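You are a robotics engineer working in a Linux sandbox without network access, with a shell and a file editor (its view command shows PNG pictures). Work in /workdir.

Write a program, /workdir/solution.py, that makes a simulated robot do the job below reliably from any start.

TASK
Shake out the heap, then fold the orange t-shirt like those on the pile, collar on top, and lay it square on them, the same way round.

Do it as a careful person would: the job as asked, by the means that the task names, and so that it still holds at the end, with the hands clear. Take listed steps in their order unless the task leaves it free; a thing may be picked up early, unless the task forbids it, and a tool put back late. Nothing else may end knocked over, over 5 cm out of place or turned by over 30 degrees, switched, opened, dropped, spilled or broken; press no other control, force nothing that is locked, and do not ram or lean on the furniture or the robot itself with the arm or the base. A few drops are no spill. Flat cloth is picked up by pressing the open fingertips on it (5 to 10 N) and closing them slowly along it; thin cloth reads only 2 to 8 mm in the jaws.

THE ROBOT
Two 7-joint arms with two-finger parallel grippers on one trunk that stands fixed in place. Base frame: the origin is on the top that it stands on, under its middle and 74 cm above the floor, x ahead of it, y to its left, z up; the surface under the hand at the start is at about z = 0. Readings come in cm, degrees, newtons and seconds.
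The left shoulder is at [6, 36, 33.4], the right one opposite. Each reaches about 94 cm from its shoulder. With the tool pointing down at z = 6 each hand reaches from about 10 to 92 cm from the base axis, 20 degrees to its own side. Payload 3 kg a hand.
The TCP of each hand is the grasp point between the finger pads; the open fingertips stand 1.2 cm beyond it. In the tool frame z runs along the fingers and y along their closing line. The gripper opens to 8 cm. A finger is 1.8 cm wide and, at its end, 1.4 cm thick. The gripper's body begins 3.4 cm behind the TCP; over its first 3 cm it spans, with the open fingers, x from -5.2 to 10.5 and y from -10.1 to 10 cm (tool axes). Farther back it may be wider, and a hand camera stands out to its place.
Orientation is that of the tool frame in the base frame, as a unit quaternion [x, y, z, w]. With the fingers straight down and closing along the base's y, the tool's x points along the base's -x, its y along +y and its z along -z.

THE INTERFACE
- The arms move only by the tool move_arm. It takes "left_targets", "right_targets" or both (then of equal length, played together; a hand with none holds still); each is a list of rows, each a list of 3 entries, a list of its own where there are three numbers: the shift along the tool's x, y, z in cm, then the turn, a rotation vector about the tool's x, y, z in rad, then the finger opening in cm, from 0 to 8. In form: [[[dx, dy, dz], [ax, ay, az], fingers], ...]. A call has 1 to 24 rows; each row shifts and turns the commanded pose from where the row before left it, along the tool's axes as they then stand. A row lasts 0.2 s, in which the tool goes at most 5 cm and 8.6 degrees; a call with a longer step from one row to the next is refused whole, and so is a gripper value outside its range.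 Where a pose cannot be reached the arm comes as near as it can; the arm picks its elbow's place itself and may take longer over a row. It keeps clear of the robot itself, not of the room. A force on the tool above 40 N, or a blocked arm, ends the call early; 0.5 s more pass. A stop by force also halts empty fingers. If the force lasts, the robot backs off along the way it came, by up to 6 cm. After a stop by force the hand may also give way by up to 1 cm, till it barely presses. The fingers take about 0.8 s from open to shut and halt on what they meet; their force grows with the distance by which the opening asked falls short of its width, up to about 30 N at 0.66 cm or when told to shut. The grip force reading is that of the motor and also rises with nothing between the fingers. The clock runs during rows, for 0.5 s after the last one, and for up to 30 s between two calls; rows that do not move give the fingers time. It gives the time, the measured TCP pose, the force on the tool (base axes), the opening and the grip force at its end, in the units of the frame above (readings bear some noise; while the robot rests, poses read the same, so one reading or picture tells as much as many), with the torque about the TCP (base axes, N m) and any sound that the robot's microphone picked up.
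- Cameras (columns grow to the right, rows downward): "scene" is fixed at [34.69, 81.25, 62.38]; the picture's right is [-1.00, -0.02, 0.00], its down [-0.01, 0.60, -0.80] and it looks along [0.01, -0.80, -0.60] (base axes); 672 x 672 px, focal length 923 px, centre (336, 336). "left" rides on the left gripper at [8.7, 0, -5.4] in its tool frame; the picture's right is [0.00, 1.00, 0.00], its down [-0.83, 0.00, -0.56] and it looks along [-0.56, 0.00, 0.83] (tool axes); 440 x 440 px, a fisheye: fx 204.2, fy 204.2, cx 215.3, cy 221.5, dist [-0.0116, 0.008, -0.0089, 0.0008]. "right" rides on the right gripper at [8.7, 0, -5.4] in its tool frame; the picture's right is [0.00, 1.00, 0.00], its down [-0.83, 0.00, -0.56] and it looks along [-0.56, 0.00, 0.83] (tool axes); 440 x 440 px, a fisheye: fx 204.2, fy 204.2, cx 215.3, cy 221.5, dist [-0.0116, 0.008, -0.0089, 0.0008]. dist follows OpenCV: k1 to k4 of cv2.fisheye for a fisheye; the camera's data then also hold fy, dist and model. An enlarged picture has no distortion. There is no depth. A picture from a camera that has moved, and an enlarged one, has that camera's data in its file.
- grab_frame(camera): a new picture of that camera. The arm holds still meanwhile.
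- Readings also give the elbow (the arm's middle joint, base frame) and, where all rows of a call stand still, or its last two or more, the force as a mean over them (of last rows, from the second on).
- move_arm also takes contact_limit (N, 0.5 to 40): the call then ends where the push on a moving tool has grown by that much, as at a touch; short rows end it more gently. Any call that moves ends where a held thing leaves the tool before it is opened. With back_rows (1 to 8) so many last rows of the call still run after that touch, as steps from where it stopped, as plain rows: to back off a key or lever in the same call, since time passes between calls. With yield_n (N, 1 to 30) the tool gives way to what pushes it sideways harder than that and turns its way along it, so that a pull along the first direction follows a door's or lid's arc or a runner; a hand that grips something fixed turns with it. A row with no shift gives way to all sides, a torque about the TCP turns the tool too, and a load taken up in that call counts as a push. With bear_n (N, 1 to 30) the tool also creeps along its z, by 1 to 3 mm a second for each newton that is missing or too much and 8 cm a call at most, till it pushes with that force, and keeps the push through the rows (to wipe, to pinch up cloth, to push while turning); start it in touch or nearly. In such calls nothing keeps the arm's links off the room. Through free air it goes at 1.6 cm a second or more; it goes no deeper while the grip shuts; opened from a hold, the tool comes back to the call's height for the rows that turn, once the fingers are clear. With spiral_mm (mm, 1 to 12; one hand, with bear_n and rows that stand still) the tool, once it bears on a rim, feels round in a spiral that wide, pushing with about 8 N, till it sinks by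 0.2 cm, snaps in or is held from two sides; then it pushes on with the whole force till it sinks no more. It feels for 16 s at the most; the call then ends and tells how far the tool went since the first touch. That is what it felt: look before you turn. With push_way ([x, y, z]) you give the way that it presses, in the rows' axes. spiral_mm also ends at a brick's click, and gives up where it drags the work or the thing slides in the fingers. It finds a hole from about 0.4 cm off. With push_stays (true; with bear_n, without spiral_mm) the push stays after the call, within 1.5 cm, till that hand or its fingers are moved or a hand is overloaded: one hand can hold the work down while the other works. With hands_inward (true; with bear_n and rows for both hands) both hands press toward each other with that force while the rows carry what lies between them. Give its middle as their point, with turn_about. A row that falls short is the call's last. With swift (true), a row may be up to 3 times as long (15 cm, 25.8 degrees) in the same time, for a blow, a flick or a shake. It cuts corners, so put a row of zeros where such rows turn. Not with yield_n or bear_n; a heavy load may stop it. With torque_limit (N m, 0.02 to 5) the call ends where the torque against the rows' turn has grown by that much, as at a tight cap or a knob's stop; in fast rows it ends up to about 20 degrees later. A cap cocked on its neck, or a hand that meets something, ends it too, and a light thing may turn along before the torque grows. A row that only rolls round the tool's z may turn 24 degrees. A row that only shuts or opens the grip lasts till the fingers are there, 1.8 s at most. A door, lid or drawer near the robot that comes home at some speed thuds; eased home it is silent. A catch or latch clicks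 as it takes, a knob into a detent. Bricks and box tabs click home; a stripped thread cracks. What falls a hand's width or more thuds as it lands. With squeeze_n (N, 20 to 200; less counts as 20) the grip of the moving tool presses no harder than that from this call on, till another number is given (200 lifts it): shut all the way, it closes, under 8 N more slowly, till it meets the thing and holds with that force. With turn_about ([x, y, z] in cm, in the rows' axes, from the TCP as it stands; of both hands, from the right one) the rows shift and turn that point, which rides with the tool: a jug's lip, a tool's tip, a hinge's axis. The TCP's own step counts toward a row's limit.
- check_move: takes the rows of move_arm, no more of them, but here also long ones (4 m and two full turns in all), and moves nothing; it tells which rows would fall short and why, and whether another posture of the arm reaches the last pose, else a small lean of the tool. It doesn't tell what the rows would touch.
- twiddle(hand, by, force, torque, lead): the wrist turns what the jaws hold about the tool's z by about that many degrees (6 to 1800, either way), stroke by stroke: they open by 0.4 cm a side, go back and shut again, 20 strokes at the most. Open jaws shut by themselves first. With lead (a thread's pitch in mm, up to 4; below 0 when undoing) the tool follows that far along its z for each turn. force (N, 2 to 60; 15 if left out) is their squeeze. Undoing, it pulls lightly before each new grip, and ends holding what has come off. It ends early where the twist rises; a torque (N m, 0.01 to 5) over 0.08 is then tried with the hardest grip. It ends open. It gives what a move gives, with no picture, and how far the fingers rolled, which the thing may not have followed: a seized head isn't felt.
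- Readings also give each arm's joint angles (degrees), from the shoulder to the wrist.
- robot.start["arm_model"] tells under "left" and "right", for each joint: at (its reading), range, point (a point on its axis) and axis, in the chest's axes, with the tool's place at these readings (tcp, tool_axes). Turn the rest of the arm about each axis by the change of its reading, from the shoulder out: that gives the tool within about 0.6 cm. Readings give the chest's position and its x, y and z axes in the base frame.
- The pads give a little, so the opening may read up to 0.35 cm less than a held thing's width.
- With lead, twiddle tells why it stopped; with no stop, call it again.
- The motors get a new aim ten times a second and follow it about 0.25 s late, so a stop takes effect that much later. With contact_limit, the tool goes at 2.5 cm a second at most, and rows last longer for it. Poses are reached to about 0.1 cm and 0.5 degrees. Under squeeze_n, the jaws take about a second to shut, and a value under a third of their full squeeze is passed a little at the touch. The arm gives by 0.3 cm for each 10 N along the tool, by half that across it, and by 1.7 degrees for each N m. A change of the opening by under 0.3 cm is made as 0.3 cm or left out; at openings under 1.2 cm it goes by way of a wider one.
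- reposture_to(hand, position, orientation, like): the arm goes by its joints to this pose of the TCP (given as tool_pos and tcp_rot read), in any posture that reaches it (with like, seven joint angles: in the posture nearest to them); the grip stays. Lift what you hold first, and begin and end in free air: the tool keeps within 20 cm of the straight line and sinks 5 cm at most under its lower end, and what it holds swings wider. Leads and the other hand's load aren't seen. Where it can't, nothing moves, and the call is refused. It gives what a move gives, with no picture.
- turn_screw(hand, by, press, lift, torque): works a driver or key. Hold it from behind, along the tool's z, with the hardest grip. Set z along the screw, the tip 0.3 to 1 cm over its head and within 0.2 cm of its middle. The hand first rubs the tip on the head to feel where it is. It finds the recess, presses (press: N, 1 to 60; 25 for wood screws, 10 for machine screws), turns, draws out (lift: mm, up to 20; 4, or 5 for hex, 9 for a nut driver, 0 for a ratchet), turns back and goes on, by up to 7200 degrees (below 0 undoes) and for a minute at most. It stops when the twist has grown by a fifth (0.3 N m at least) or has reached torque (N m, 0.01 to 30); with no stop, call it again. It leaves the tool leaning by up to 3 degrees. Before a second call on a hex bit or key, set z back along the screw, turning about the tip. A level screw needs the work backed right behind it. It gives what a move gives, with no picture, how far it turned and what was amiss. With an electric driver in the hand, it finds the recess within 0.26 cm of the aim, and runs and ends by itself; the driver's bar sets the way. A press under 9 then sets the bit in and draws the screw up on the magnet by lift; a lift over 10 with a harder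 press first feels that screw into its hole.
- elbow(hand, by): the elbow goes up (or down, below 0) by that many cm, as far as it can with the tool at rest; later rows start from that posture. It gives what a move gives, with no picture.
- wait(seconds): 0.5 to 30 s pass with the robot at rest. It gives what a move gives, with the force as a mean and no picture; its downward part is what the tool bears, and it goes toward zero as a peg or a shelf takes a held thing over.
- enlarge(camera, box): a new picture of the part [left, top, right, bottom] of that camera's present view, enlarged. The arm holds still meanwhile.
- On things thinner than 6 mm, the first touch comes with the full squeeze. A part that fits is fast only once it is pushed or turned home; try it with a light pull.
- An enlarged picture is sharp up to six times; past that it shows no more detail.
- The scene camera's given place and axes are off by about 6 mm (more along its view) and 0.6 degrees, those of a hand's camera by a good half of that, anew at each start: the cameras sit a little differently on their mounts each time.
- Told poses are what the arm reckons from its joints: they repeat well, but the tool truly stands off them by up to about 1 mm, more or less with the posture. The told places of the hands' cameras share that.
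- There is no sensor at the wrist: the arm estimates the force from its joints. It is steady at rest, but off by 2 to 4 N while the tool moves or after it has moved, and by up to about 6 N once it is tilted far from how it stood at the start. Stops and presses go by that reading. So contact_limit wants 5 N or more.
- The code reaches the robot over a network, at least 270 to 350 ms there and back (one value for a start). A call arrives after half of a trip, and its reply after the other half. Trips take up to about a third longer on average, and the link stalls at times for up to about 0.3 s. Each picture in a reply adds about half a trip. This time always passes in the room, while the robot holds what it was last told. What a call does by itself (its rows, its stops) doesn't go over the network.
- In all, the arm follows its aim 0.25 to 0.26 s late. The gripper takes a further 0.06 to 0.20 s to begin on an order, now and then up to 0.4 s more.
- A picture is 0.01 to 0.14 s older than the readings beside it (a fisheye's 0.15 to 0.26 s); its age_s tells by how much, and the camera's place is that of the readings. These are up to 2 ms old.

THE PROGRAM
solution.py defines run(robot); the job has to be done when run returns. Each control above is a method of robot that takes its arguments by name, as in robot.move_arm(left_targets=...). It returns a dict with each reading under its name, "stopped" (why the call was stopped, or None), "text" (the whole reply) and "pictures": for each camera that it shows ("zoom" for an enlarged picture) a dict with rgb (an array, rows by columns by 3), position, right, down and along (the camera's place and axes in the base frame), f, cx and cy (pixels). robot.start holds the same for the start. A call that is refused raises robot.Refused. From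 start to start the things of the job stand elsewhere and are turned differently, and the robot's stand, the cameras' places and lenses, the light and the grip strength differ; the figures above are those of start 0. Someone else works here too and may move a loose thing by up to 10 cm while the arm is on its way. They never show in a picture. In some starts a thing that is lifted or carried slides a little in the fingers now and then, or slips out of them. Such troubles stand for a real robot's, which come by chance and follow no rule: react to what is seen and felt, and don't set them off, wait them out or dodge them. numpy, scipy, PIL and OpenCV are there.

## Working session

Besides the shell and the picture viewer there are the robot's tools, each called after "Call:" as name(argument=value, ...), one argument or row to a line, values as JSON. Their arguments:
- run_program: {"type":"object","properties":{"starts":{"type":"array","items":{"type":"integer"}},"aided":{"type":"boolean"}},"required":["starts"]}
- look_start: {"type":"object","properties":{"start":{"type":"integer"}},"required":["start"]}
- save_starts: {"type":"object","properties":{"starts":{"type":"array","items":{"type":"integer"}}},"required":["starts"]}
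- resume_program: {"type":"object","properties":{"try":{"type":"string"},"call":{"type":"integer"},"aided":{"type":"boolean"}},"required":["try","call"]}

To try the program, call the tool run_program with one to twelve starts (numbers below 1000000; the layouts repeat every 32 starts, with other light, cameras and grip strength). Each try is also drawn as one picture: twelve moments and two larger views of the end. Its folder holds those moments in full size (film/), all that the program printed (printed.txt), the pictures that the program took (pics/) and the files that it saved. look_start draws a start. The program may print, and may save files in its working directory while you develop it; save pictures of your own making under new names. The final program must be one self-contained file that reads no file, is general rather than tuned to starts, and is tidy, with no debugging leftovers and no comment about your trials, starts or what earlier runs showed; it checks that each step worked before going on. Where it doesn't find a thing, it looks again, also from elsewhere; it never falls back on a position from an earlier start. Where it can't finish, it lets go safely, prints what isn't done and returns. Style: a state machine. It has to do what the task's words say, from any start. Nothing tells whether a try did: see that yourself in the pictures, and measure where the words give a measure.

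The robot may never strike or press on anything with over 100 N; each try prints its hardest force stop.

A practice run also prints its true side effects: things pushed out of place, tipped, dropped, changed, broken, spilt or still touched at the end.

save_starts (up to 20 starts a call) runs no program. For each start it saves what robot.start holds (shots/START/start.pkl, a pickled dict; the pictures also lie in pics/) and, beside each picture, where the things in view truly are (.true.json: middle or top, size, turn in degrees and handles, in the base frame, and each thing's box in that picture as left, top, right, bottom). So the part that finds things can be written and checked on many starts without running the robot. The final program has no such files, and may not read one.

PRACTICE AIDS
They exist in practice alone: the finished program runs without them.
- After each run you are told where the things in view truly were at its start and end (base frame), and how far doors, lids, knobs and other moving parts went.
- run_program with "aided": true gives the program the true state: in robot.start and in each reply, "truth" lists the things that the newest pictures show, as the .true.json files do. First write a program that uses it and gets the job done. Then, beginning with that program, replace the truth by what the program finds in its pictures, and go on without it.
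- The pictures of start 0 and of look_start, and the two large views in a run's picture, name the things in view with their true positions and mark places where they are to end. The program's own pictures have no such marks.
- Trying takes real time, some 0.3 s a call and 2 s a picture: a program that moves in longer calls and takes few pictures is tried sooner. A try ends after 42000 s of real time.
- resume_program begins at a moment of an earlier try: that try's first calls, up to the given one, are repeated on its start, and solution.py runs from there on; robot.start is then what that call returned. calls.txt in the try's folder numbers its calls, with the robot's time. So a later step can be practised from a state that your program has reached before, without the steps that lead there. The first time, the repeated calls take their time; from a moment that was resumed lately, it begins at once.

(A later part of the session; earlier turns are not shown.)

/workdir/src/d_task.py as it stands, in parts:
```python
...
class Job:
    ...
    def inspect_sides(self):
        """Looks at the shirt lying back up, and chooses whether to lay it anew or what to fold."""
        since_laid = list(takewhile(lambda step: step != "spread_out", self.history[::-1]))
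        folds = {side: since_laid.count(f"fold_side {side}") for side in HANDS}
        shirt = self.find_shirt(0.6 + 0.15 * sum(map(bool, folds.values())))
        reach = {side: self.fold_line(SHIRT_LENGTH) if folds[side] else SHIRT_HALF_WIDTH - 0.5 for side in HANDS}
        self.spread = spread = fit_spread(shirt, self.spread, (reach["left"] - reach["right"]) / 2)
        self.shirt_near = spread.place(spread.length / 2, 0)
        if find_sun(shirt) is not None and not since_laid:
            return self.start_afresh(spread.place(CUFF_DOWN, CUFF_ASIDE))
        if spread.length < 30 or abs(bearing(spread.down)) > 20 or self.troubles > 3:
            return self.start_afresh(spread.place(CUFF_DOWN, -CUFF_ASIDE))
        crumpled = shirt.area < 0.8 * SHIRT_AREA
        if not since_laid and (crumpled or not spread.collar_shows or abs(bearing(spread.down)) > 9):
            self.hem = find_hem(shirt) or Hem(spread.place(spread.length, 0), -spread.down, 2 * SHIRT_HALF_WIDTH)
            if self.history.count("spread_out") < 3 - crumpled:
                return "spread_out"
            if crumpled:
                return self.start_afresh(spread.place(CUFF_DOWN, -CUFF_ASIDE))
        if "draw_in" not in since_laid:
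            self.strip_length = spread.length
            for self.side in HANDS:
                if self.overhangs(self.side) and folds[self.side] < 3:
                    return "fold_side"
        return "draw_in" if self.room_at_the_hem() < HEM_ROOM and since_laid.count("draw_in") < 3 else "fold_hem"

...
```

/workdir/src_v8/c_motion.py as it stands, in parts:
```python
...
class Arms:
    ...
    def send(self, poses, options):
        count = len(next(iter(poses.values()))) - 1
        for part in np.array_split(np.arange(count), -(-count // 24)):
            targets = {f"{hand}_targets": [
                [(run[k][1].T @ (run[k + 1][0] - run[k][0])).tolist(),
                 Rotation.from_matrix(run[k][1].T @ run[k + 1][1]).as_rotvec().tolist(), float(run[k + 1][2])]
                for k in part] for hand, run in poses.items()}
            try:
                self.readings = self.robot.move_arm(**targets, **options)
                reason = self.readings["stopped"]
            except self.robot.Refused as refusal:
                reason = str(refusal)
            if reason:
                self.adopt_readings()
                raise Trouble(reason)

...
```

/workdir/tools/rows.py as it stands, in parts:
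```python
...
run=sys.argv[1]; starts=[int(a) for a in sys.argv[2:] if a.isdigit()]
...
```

View /workdir/viz/a.png

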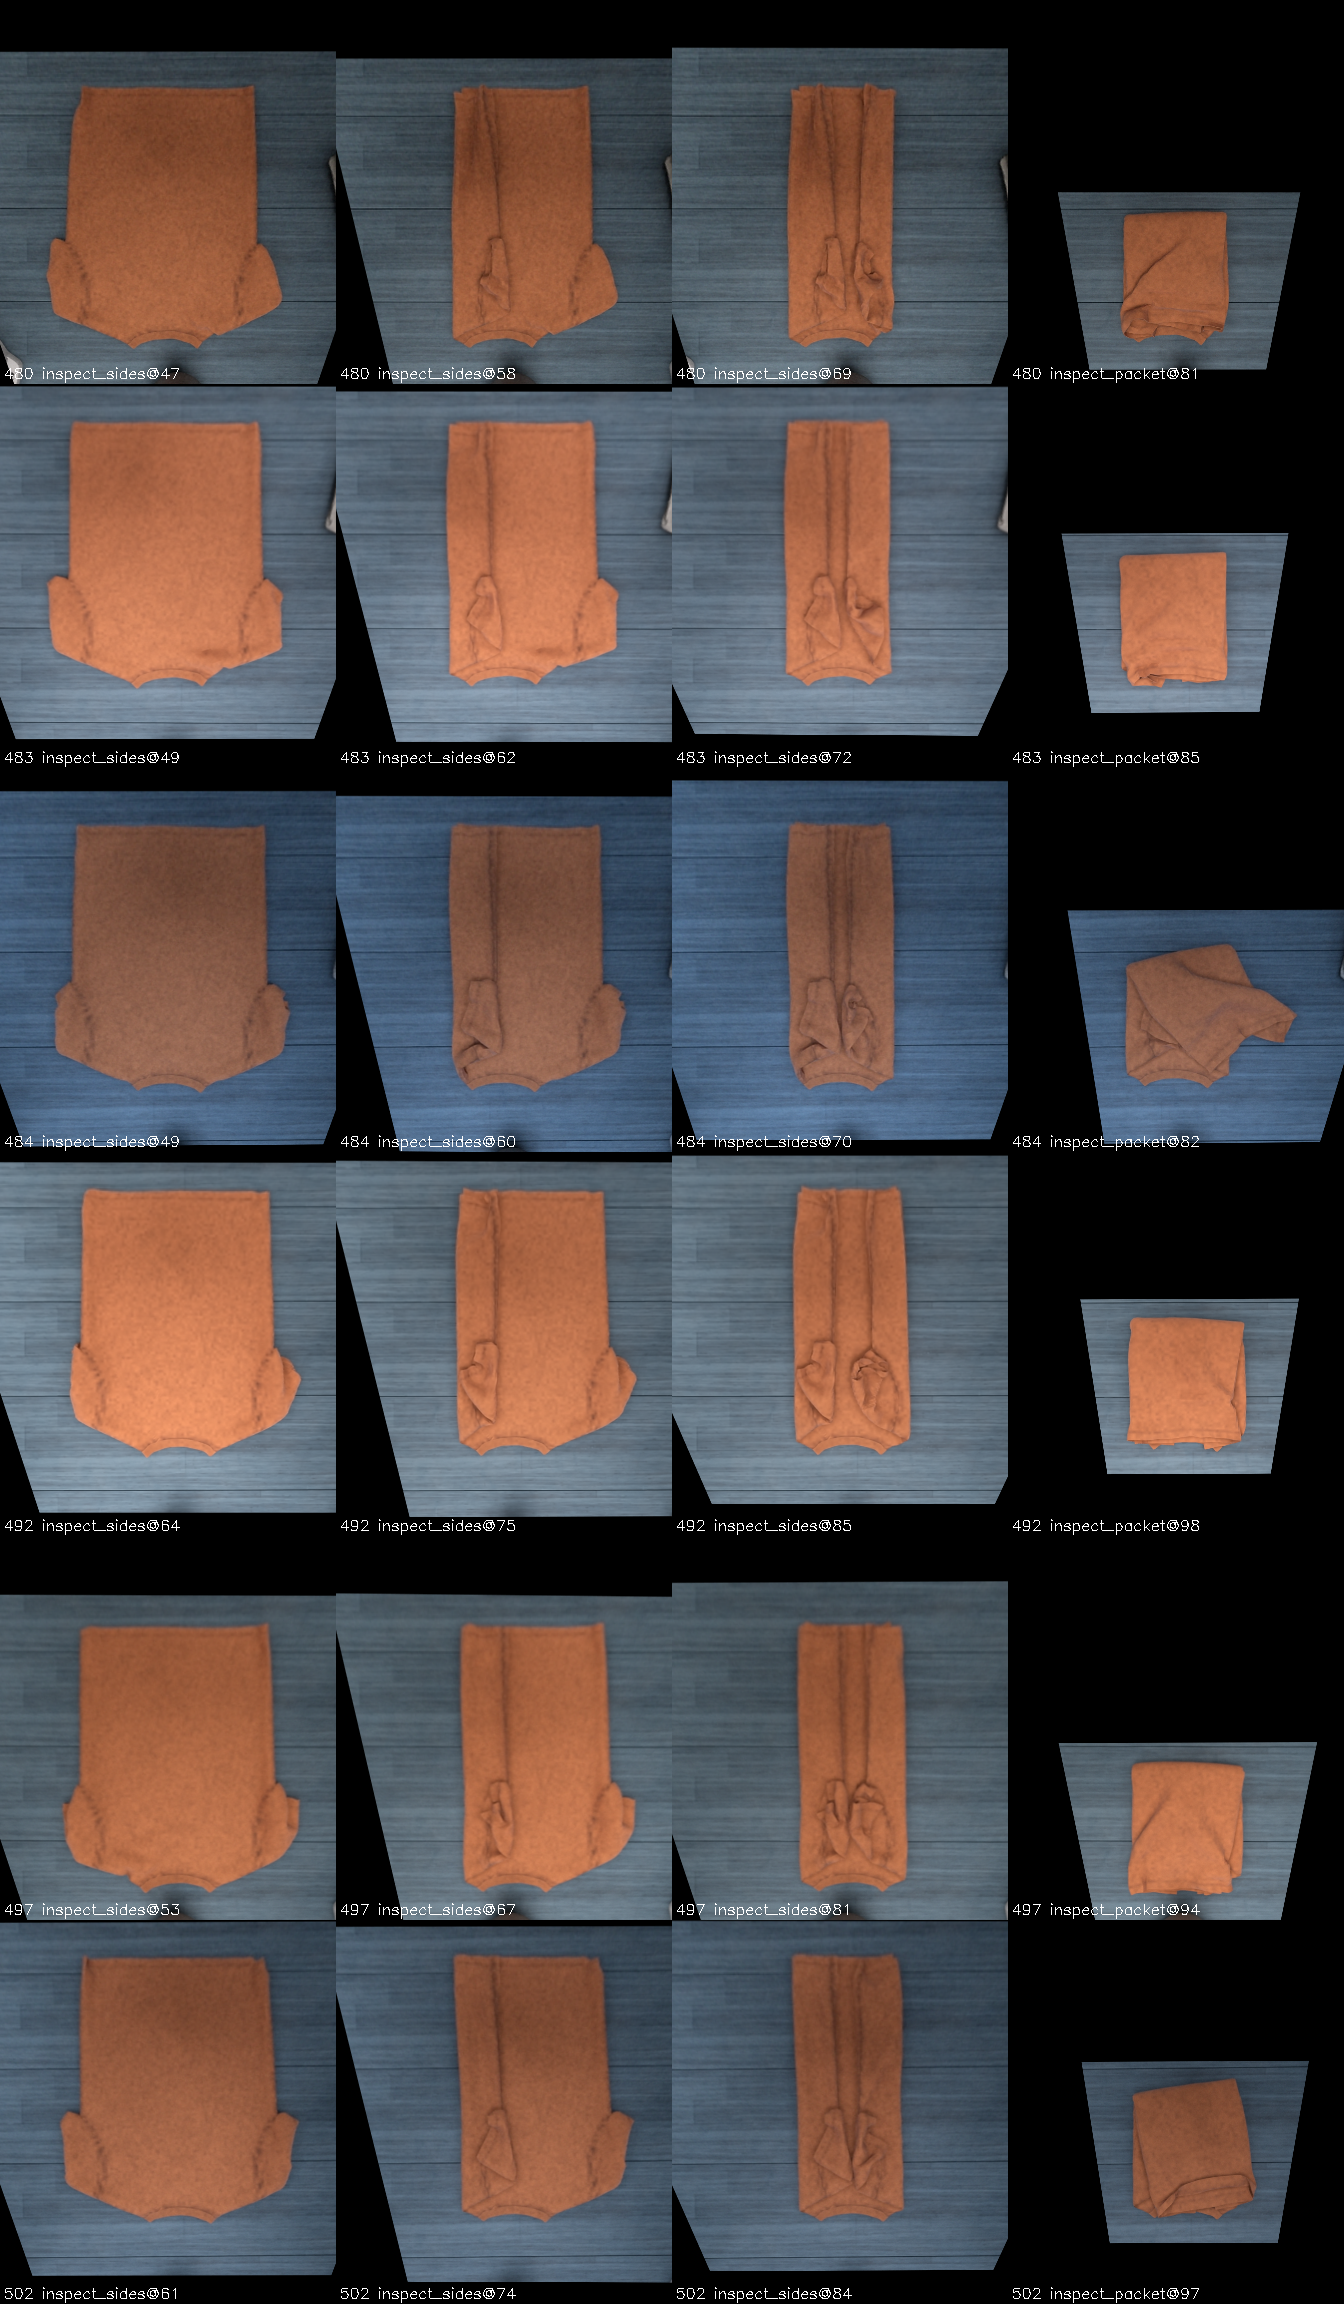

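```bash
cd /workdir; for s in 484 502 480 483 492 497; do echo == $s; grep " fold_hem " runs/029_start$s/log.txt | sed -E 's/ J\([^)]*\)//g; s/move_arm //; s/fold_hem //' | cut -c1-170; done
```

```text
== 484
71 t=167.9 n=19 L(56.7,7.3,12.9) g6.01 F(-0.7,-0.3,1.4) R(56.5,-5.0,12.8) g5.87 F(0.5,-0.2,0.0)  
72 t=169.8 n=5 L(56.7,8.4,3.0) g6.01 F(0.1,0.7,1.7) R(56.7,-6.0,3.0) g5.87 F(-0.5,-1.0,2.8)  
73 t=172.0 n=7 L(56.7,7.7,1.9) g6.01 F(-0.3,3.5,5.5) R(56.7,-5.4,1.9) g5.87 F(0.1,-0.3,4.0)  
74 t=174.5 n=8 L(54.1,7.4,1.9) g0.5 F(1.9,-0.7,6.4) R(54.2,-5.2,1.9) g0.41 F(1.3,-0.9,6.8)  
75 t=178.3 n=14 L(21.3,7.7,4.7) g0.5 F(-0.3,2.1,1.2) R(21.2,-5.5,4.6) g0.41 F(0.4,0.5,0.0)  
76 t=180.8 n=7 L(22.7,9.2,6.9) g2.95 F(-1.9,1.7,-0.6) R(22.4,-6.8,7.0) g3.0 F(0.3,-0.5,1.0)  
77 t=182.1 n=2 L(22.7,9.2,12.9) g2.95 F(0.3,0.7,0.3) R(22.4,-6.8,13.1) g3.0 F(0.2,-0.4,0.6)  
== 502
85 t=206.3 n=21 L(60.0,6.5,13.1) g6.31 F(-0.4,-0.6,-0.5) R(60.2,-6.5,12.9) g5.82 F(0.5,-0.2,-0.2)  
86 t=208.2 n=5 L(60.0,7.4,2.9) g6.31 F(1.2,0.7,-1.1) R(60.1,-7.6,3.1) g5.82 F(0.0,-0.4,0.2)  
87 t=210.4 n=7 L(60.1,6.7,1.7) g6.31 F(-0.2,1.2,9.0) R(60.2,-6.8,1.9) g5.84 F(0.2,-2.2,8.1)  
88 t=212.9 n=8 L(57.4,6.4,1.8) g0.7 F(0.0,0.5,4.5) R(57.7,-6.6,1.9) g0.39 F(2.7,-0.8,4.4)  
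89 t=216.6 n=14 L(24.8,6.2,3.8) g0.68 F(-0.3,1.2,1.0) R(25.1,-7.8,3.9) g0.38 F(0.7,-0.1,-0.9)  
90 t=219.1 n=7 L(25.9,7.4,6.2) g2.98 F(-0.5,0.1,-0.9) R(26.3,-9.0,6.4) g2.99 F(-0.1,0.3,-2.9)  
91 t=220.4 n=2 L(25.9,7.4,12.2) g2.98 F(1.1,0.0,0.1) R(26.3,-9.0,12.4) g2.99 F(0.4,0.1,-1.4)  
== 480
70 t=178.2 n=17 L(51.6,6.6,13.0) g5.83 F(-1.9,-2.3,2.0) R(51.4,-5.5,13.1) g5.91 F(0.6,1.4,-0.1)  
71 t=180.1 n=5 L(51.7,7.5,3.1) g5.83 F(-1.9,-2.8,4.0) R(51.3,-7.0,3.0) g5.91 F(1.9,-1.4,1.0)  
72 t=182.3 n=7 L(51.7,7.1,2.0) g5.83 F(-2.7,-1.5,4.5) R(51.4,-5.8,1.7) g5.91 F(1.6,-1.2,8.8)  
73 t=184.9 n=8 L(49.1,6.8,1.9) g0.53 F(-0.4,-1.4,5.5) R(48.8,-5.5,1.8) g0.34 F(3.4,-0.8,2.9)  
74 t=188.9 n=15 L(18.6,8.1,4.0) g0.51 F(-3.6,1.6,4.2) R(18.2,-4.9,3.9) g0.34 F(0.2,0.1,0.9)  
75 t=191.4 n=7 L(15.6,9.3,6.4) g3.0 F(-3.1,-0.2,3.7) R(15.2,-6.2,6.1) g3.04 F(2.0,1.2,-0.4)  
76 t=192.7 n=2 L(15.7,9.2,12.5) g3.0 F(-1.0,1.2,3.4) R(15.2,-6.2,12.1) g3.04 F(1.3,0.7,1.1)  
== 483
73 t=170.8 n=21 L(59.8,7.7,13.1) g5.97 F(-0.8,1.7,3.1) R(59.8,-4.6,12.9) g5.79 F(-0.2,-1.9,0.4)  
74 elbow t=172.4 n=0 L(59.7,7.7,13.1) g5.97 F(-0.7,1.7,3.0) R(59.8,-4.7,12.9) g5.79 F(0.8,-0.4,-0.5)  
75 t=174.4 n=5 L(59.7,8.7,3.0) g5.97 F(0.0,0.6,2.5) R(60.0,-5.8,3.3) g5.79 F(0.2,-0.8,0.0)  
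76 t=176.7 n=7 L(59.7,8.0,1.9) g5.97 F(-0.6,1.5,4.4) R(59.9,-5.0,1.7) g5.76 F(-0.6,-2.4,5.3)  
77 t=179.8 n=8 L(57.2,7.6,1.9) g0.42 F(1.0,0.8,5.3) R(57.4,-4.6,1.7) g0.51 F(2.2,-1.7,6.2)  
78 t=183.7 n=14 L(24.3,7.7,4.6) g0.42 F(-0.7,1.3,3.0) R(24.3,-5.2,4.5) g0.48 F(0.3,-1.6,2.6)  
79 t=195.5 n=7 L(25.4,9.2,6.9) g3.03 F(-0.6,1.2,1.4) R(25.4,-6.5,7.0) g3.0 F(0.7,-1.0,-0.1)  
80 t=196.8 n=2 L(25.5,9.1,12.9) g3.03 F(-1.4,2.1,1.5) R(25.4,-6.5,13.0) g3.0 F(0.9,0.8,-2.0)  
== 492
86 t=206.4 n=19 L(60.0,5.8,13.0) g5.86 F(-1.1,0.5,0.0) R(59.7,-6.8,13.0) g5.95 F(-1.5,1.3,-0.5)  
87 elbow t=207.9 n=0 L(59.9,5.8,12.9) g5.86 F(-0.9,0.4,-0.3) R(59.7,-6.8,12.9) g5.95 F(-0.7,1.9,0.8)  
88 t=209.8 n=5 L(59.9,6.9,2.9) g5.86 F(-1.0,0.3,0.4) R(60.1,-8.0,3.4) g5.95 F(-0.7,0.8,-0.2)  
89 t=212.0 n=7 L(60.0,6.2,1.9) g5.86 F(-1.7,2.8,8.9) R(60.0,-7.2,1.8) g5.86 F(-4.2,-3.5,8.0)  
90 t=214.8 n=8 L(57.5,5.9,1.9) g0.48 F(-0.3,0.6,3.3) R(57.3,-6.9,1.8) g0.48 F(-0.6,0.9,3.3)  
91 t=218.6 n=14 L(25.3,6.5,3.8) g0.45 F(-1.9,-1.6,1.7) R(25.3,-7.2,3.9) g0.48 F(-1.1,1.4,0.5)  
92 t=221.1 n=7 L(22.0,7.9,6.2) g2.98 F(-1.1,-3.1,-0.3) R(22.1,-8.4,6.2) g2.94 F(-0.4,1.6,-1.1)  
93 t=222.3 n=2 L(22.0,7.9,12.2) g2.98 F(-1.9,-2.3,-0.2) R(22.1,-8.4,12.3) g2.94 F(-0.4,0.9,-0.9)  
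== 497
82 t=195.3 n=19 L(51.4,5.8,13.0) g5.88 F(-2.5,-0.4,1.7) R(51.4,-6.9,13.0) g5.81 F(0.5,-1.6,-0.3)  
83 t=197.2 n=5 L(51.4,6.6,3.0) g5.88 F(-2.3,0.8,3.1) R(51.4,-8.0,3.0) g5.81 F(0.2,-1.7,1.2)  
84 t=199.4 n=7 L(51.4,6.0,1.9) g5.92 F(-3.1,0.8,5.5) R(51.4,-7.3,1.9) g5.81 F(-0.1,-2.8,3.8)  
85 t=201.8 n=8 L(48.9,5.8,1.9) g0.48 F(-1.8,0.6,4.4) R(48.9,-7.0,1.8) g0.37 F(2.4,-2.9,4.9)  
86 t=205.8 n=15 L(14.4,5.9,4.7) g0.44 F(-1.7,1.6,1.5) R(14.6,-7.5,4.7) g0.33 F(0.5,-3.0,0.1)  
87 t=213.0 n=7 L(11.6,6.6,7.0) g3.03 F(-4.2,1.5,1.5) R(11.5,-9.3,6.5) g3.03 F(0.2,-3.6,-0.2)  
88 t=214.4 n=3 L(11.6,6.6,13.0) g3.03 F(-3.0,-0.1,1.5) R(11.7,-9.3,12.5) g3.03 F(1.7,-3.4,-2.2)  
```

```bash
cd /workdir; python3 tools/rows.py 029 490 496 498 510 s=6 box=4,62,-22,34 tags=inspect_sides,inspect_packet per=6 grid=0
```

```text
(1392, 2016, 3)
```

View /workdir/viz/a.png

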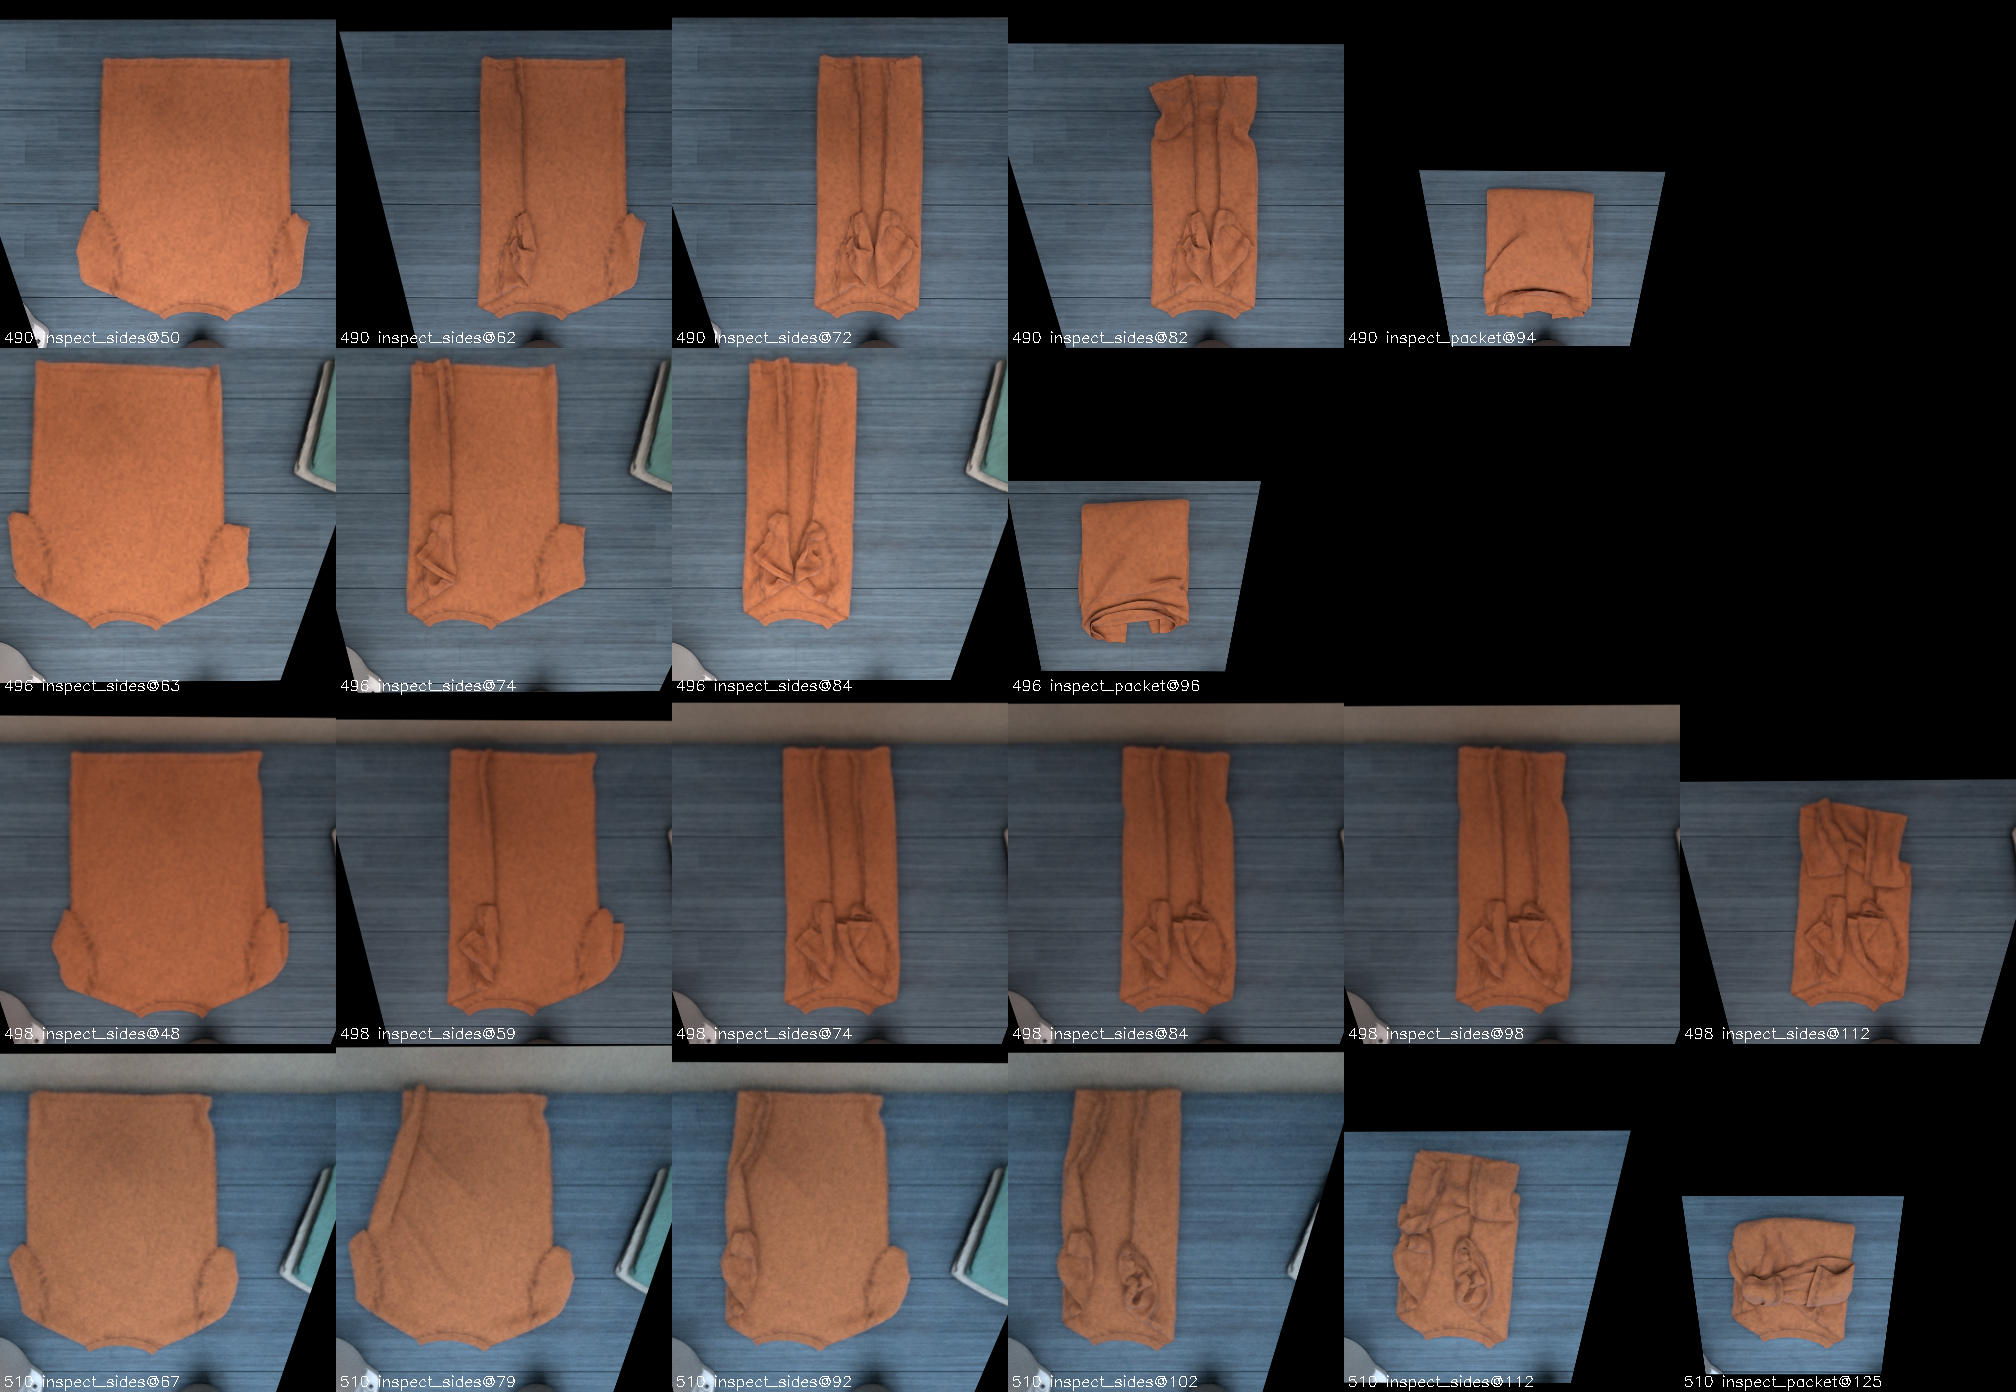

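```bash
cd /workdir; python3 tools/rows.py 029 491 509 s=5 box=0,56,-30,30 per=7 grid=0 tags=inspect,inspect_sides,inspect_packet; cp viz/a.png viz/b.png; ls runs/029_start484/film runs/029_start484/pics | head -60; grep -E " (inspect_packet) " runs/029_start484/log.txt | cut -c1-220
```

```text
(560, 2100, 3)
runs/029_start484/film:
00_0s.png
01_18s.png
02_39s.png
03_60s.png
04_79s.png
05_97s.png
06_108s.png
07_136s.png
08_168s.png
09_200s.png
10_235s.png
11_265s.png

runs/029_start484/pics:
000_left.json
000_left.png
000_right.json
000_right.png
000_scene.json
000_scene.png
005_left.json
005_left.png
006_right.json
006_right.png
007_right.json
007_right.png
011_left.json
011_left.png
012_zoom.json
012_zoom.png
029_left.json
029_left.png
030_zoom.json
030_zoom.png
046_left.json
046_left.png
047_zoom.json
047_zoom.png
065_left.json
065_left.png
066_zoom.json
066_zoom.png
079_left.json
079_left.png
080_zoom.json
080_zoom.png
091_left.json
091_left.png
092_zoom.json
092_zoom.png
103_right.json
103_right.png
106_left.json
106_left.png
107_zoom.json
107_zoom.png
122_left.json
122_left.png
125_left.json
78 inspect_packet move_arm t=187.3 n=21 L(36.0,19.8,38.1) g7.97 F(-0.9,-0.2,0.5) J(20,-34,5,142,7,80,22) R(45.6,-37.3,37.8) g7.99 F(-0.5,-0.6,1.4) J(8,-22,-9,133,-3,79,1)  
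80 inspect_packet move_arm t=190.3 n=6 L(34.1,1.0,37.9) g7.97 F(0.8,1.8,0.8) J(26,-16,20,127,13,76,42) R(36.0,-28.0,38.0) g7.99 F(1.6,-0.1,-0.2) J(13,-39,0,146,3,83,13)  
```

View /workdir/viz/b.png

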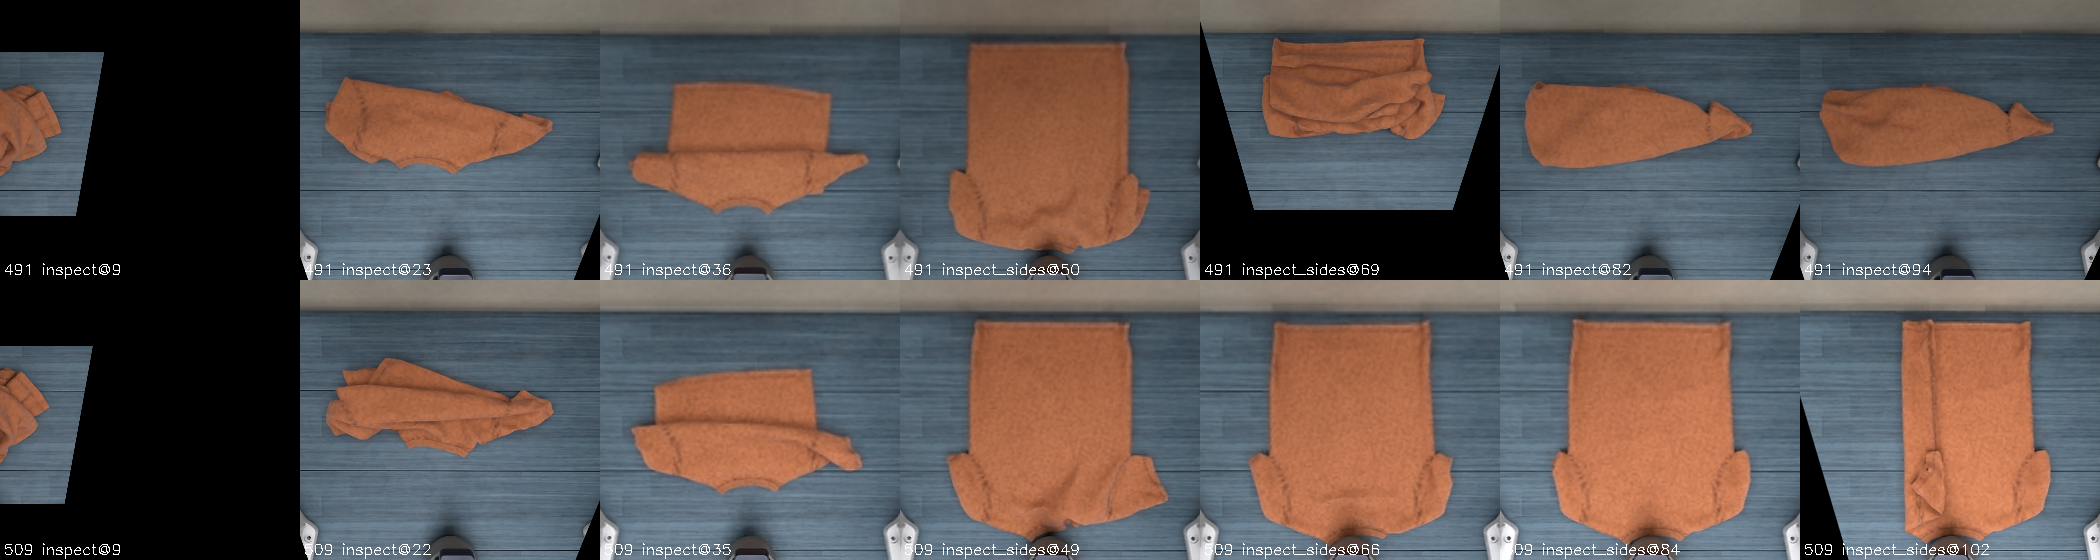

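```bash
cd /workdir; python3 - <<'E'
import cv2,numpy as np,subprocess
def rows(args):
    subprocess.run('python3 tools/rows.py '+args,shell=True); return cv2.imread('viz/a.png')
a=rows('029 509 s=7 box=0,54,-26,26 per=5 grid=0 tags=inspect_sides,inspect_packet skip=2 n=10')
b=rows('029 491 s=6 box=0,54,-30,30 per=5 grid=0 tags=inspect,inspect_sides skip=7 n=5')
w=max(a.shape[1],b.shape[1]); P=lambda i:np.pad(i,((0,0),(0,w-i.shape[1]),(0,0)))
cv2.imwrite('viz/a.png',np.vstack([P(a),P(b)]))
E
sed -n 1,40p tools/rows.py
```

```text
(378, 1820, 3)
(324, 720, 3)
# rows.py RUN [starts...] : one row of plan views (zoom pics) per start -> viz/a.png
import sys,glob,re,pickle,numpy as np,cv2
sys.path.insert(0,'/workdir/tools')
from geo import *
run=sys.argv[1]; starts=[int(a) for a in sys.argv[2:] if a.isdigit()]
opt=dict(a.split('=') for a in sys.argv[2:] if '=' in a)
s=float(opt.get('s',3.2)); tags=opt.get('tags','').split(',') if 'tags' in opt else None
x0,x1,y0,y1=[int(v) for v in opt.get('box','5,75,-35,50').split(',')]
z=float(opt.get('z',0.6)); per=int(opt.get('per',7))
dirs=sorted(glob.glob(f'/workdir/runs/{run}_start*'),key=lambda d:int(d.split('start')[1]))
rows=[]
for d in dirs:
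    st=int(d.split('start')[1])
    if starts and st not in starts: continue
    try: P=pickle.load(open(d+'/pics.pkl','rb'))
    except Exception: continue
    ims=[]
    for k,p in enumerate(P):
        last=k+1==len(P) or P[k+1]['call']!=p['call']+1
        if not (p['zoom'] or (last and p['tag']!='survey' and opt.get('all'))): continue
        if tags and p['tag'] not in tags: continue
        im=grid(top(p,z,x0,x1,y0,y1,s),x0,x1,y0,y1,s) if opt.get('grid','1')=='1' else top(p,z,x0,x1,y0,y1,s)
        cv2.putText(im,f"{st} {p['tag']}@{p['call']}",(3,im.shape[0]-6),0,0.5,(255,255,255),1)
        ims.append(im)
    ims=ims[int(opt.get('skip',0)):][:int(opt.get('n',99))]
    if opt.get('flow'): rows+=ims
    elif ims: rows.append(ims[-per:] if opt.get('tail') else ims[:per])
if opt.get('flow'): rows=[rows[i:i+per] for i in range(0,len(rows),per)]
n=max(map(len,rows)); blank=np.zeros_like(rows[0][0])
out=np.vstack([np.hstack(r+[blank]*(n-len(r))) for r in rows])
cv2.imwrite('/workdir/viz/a.png',out[...,::-1]);print(out.shape)
```

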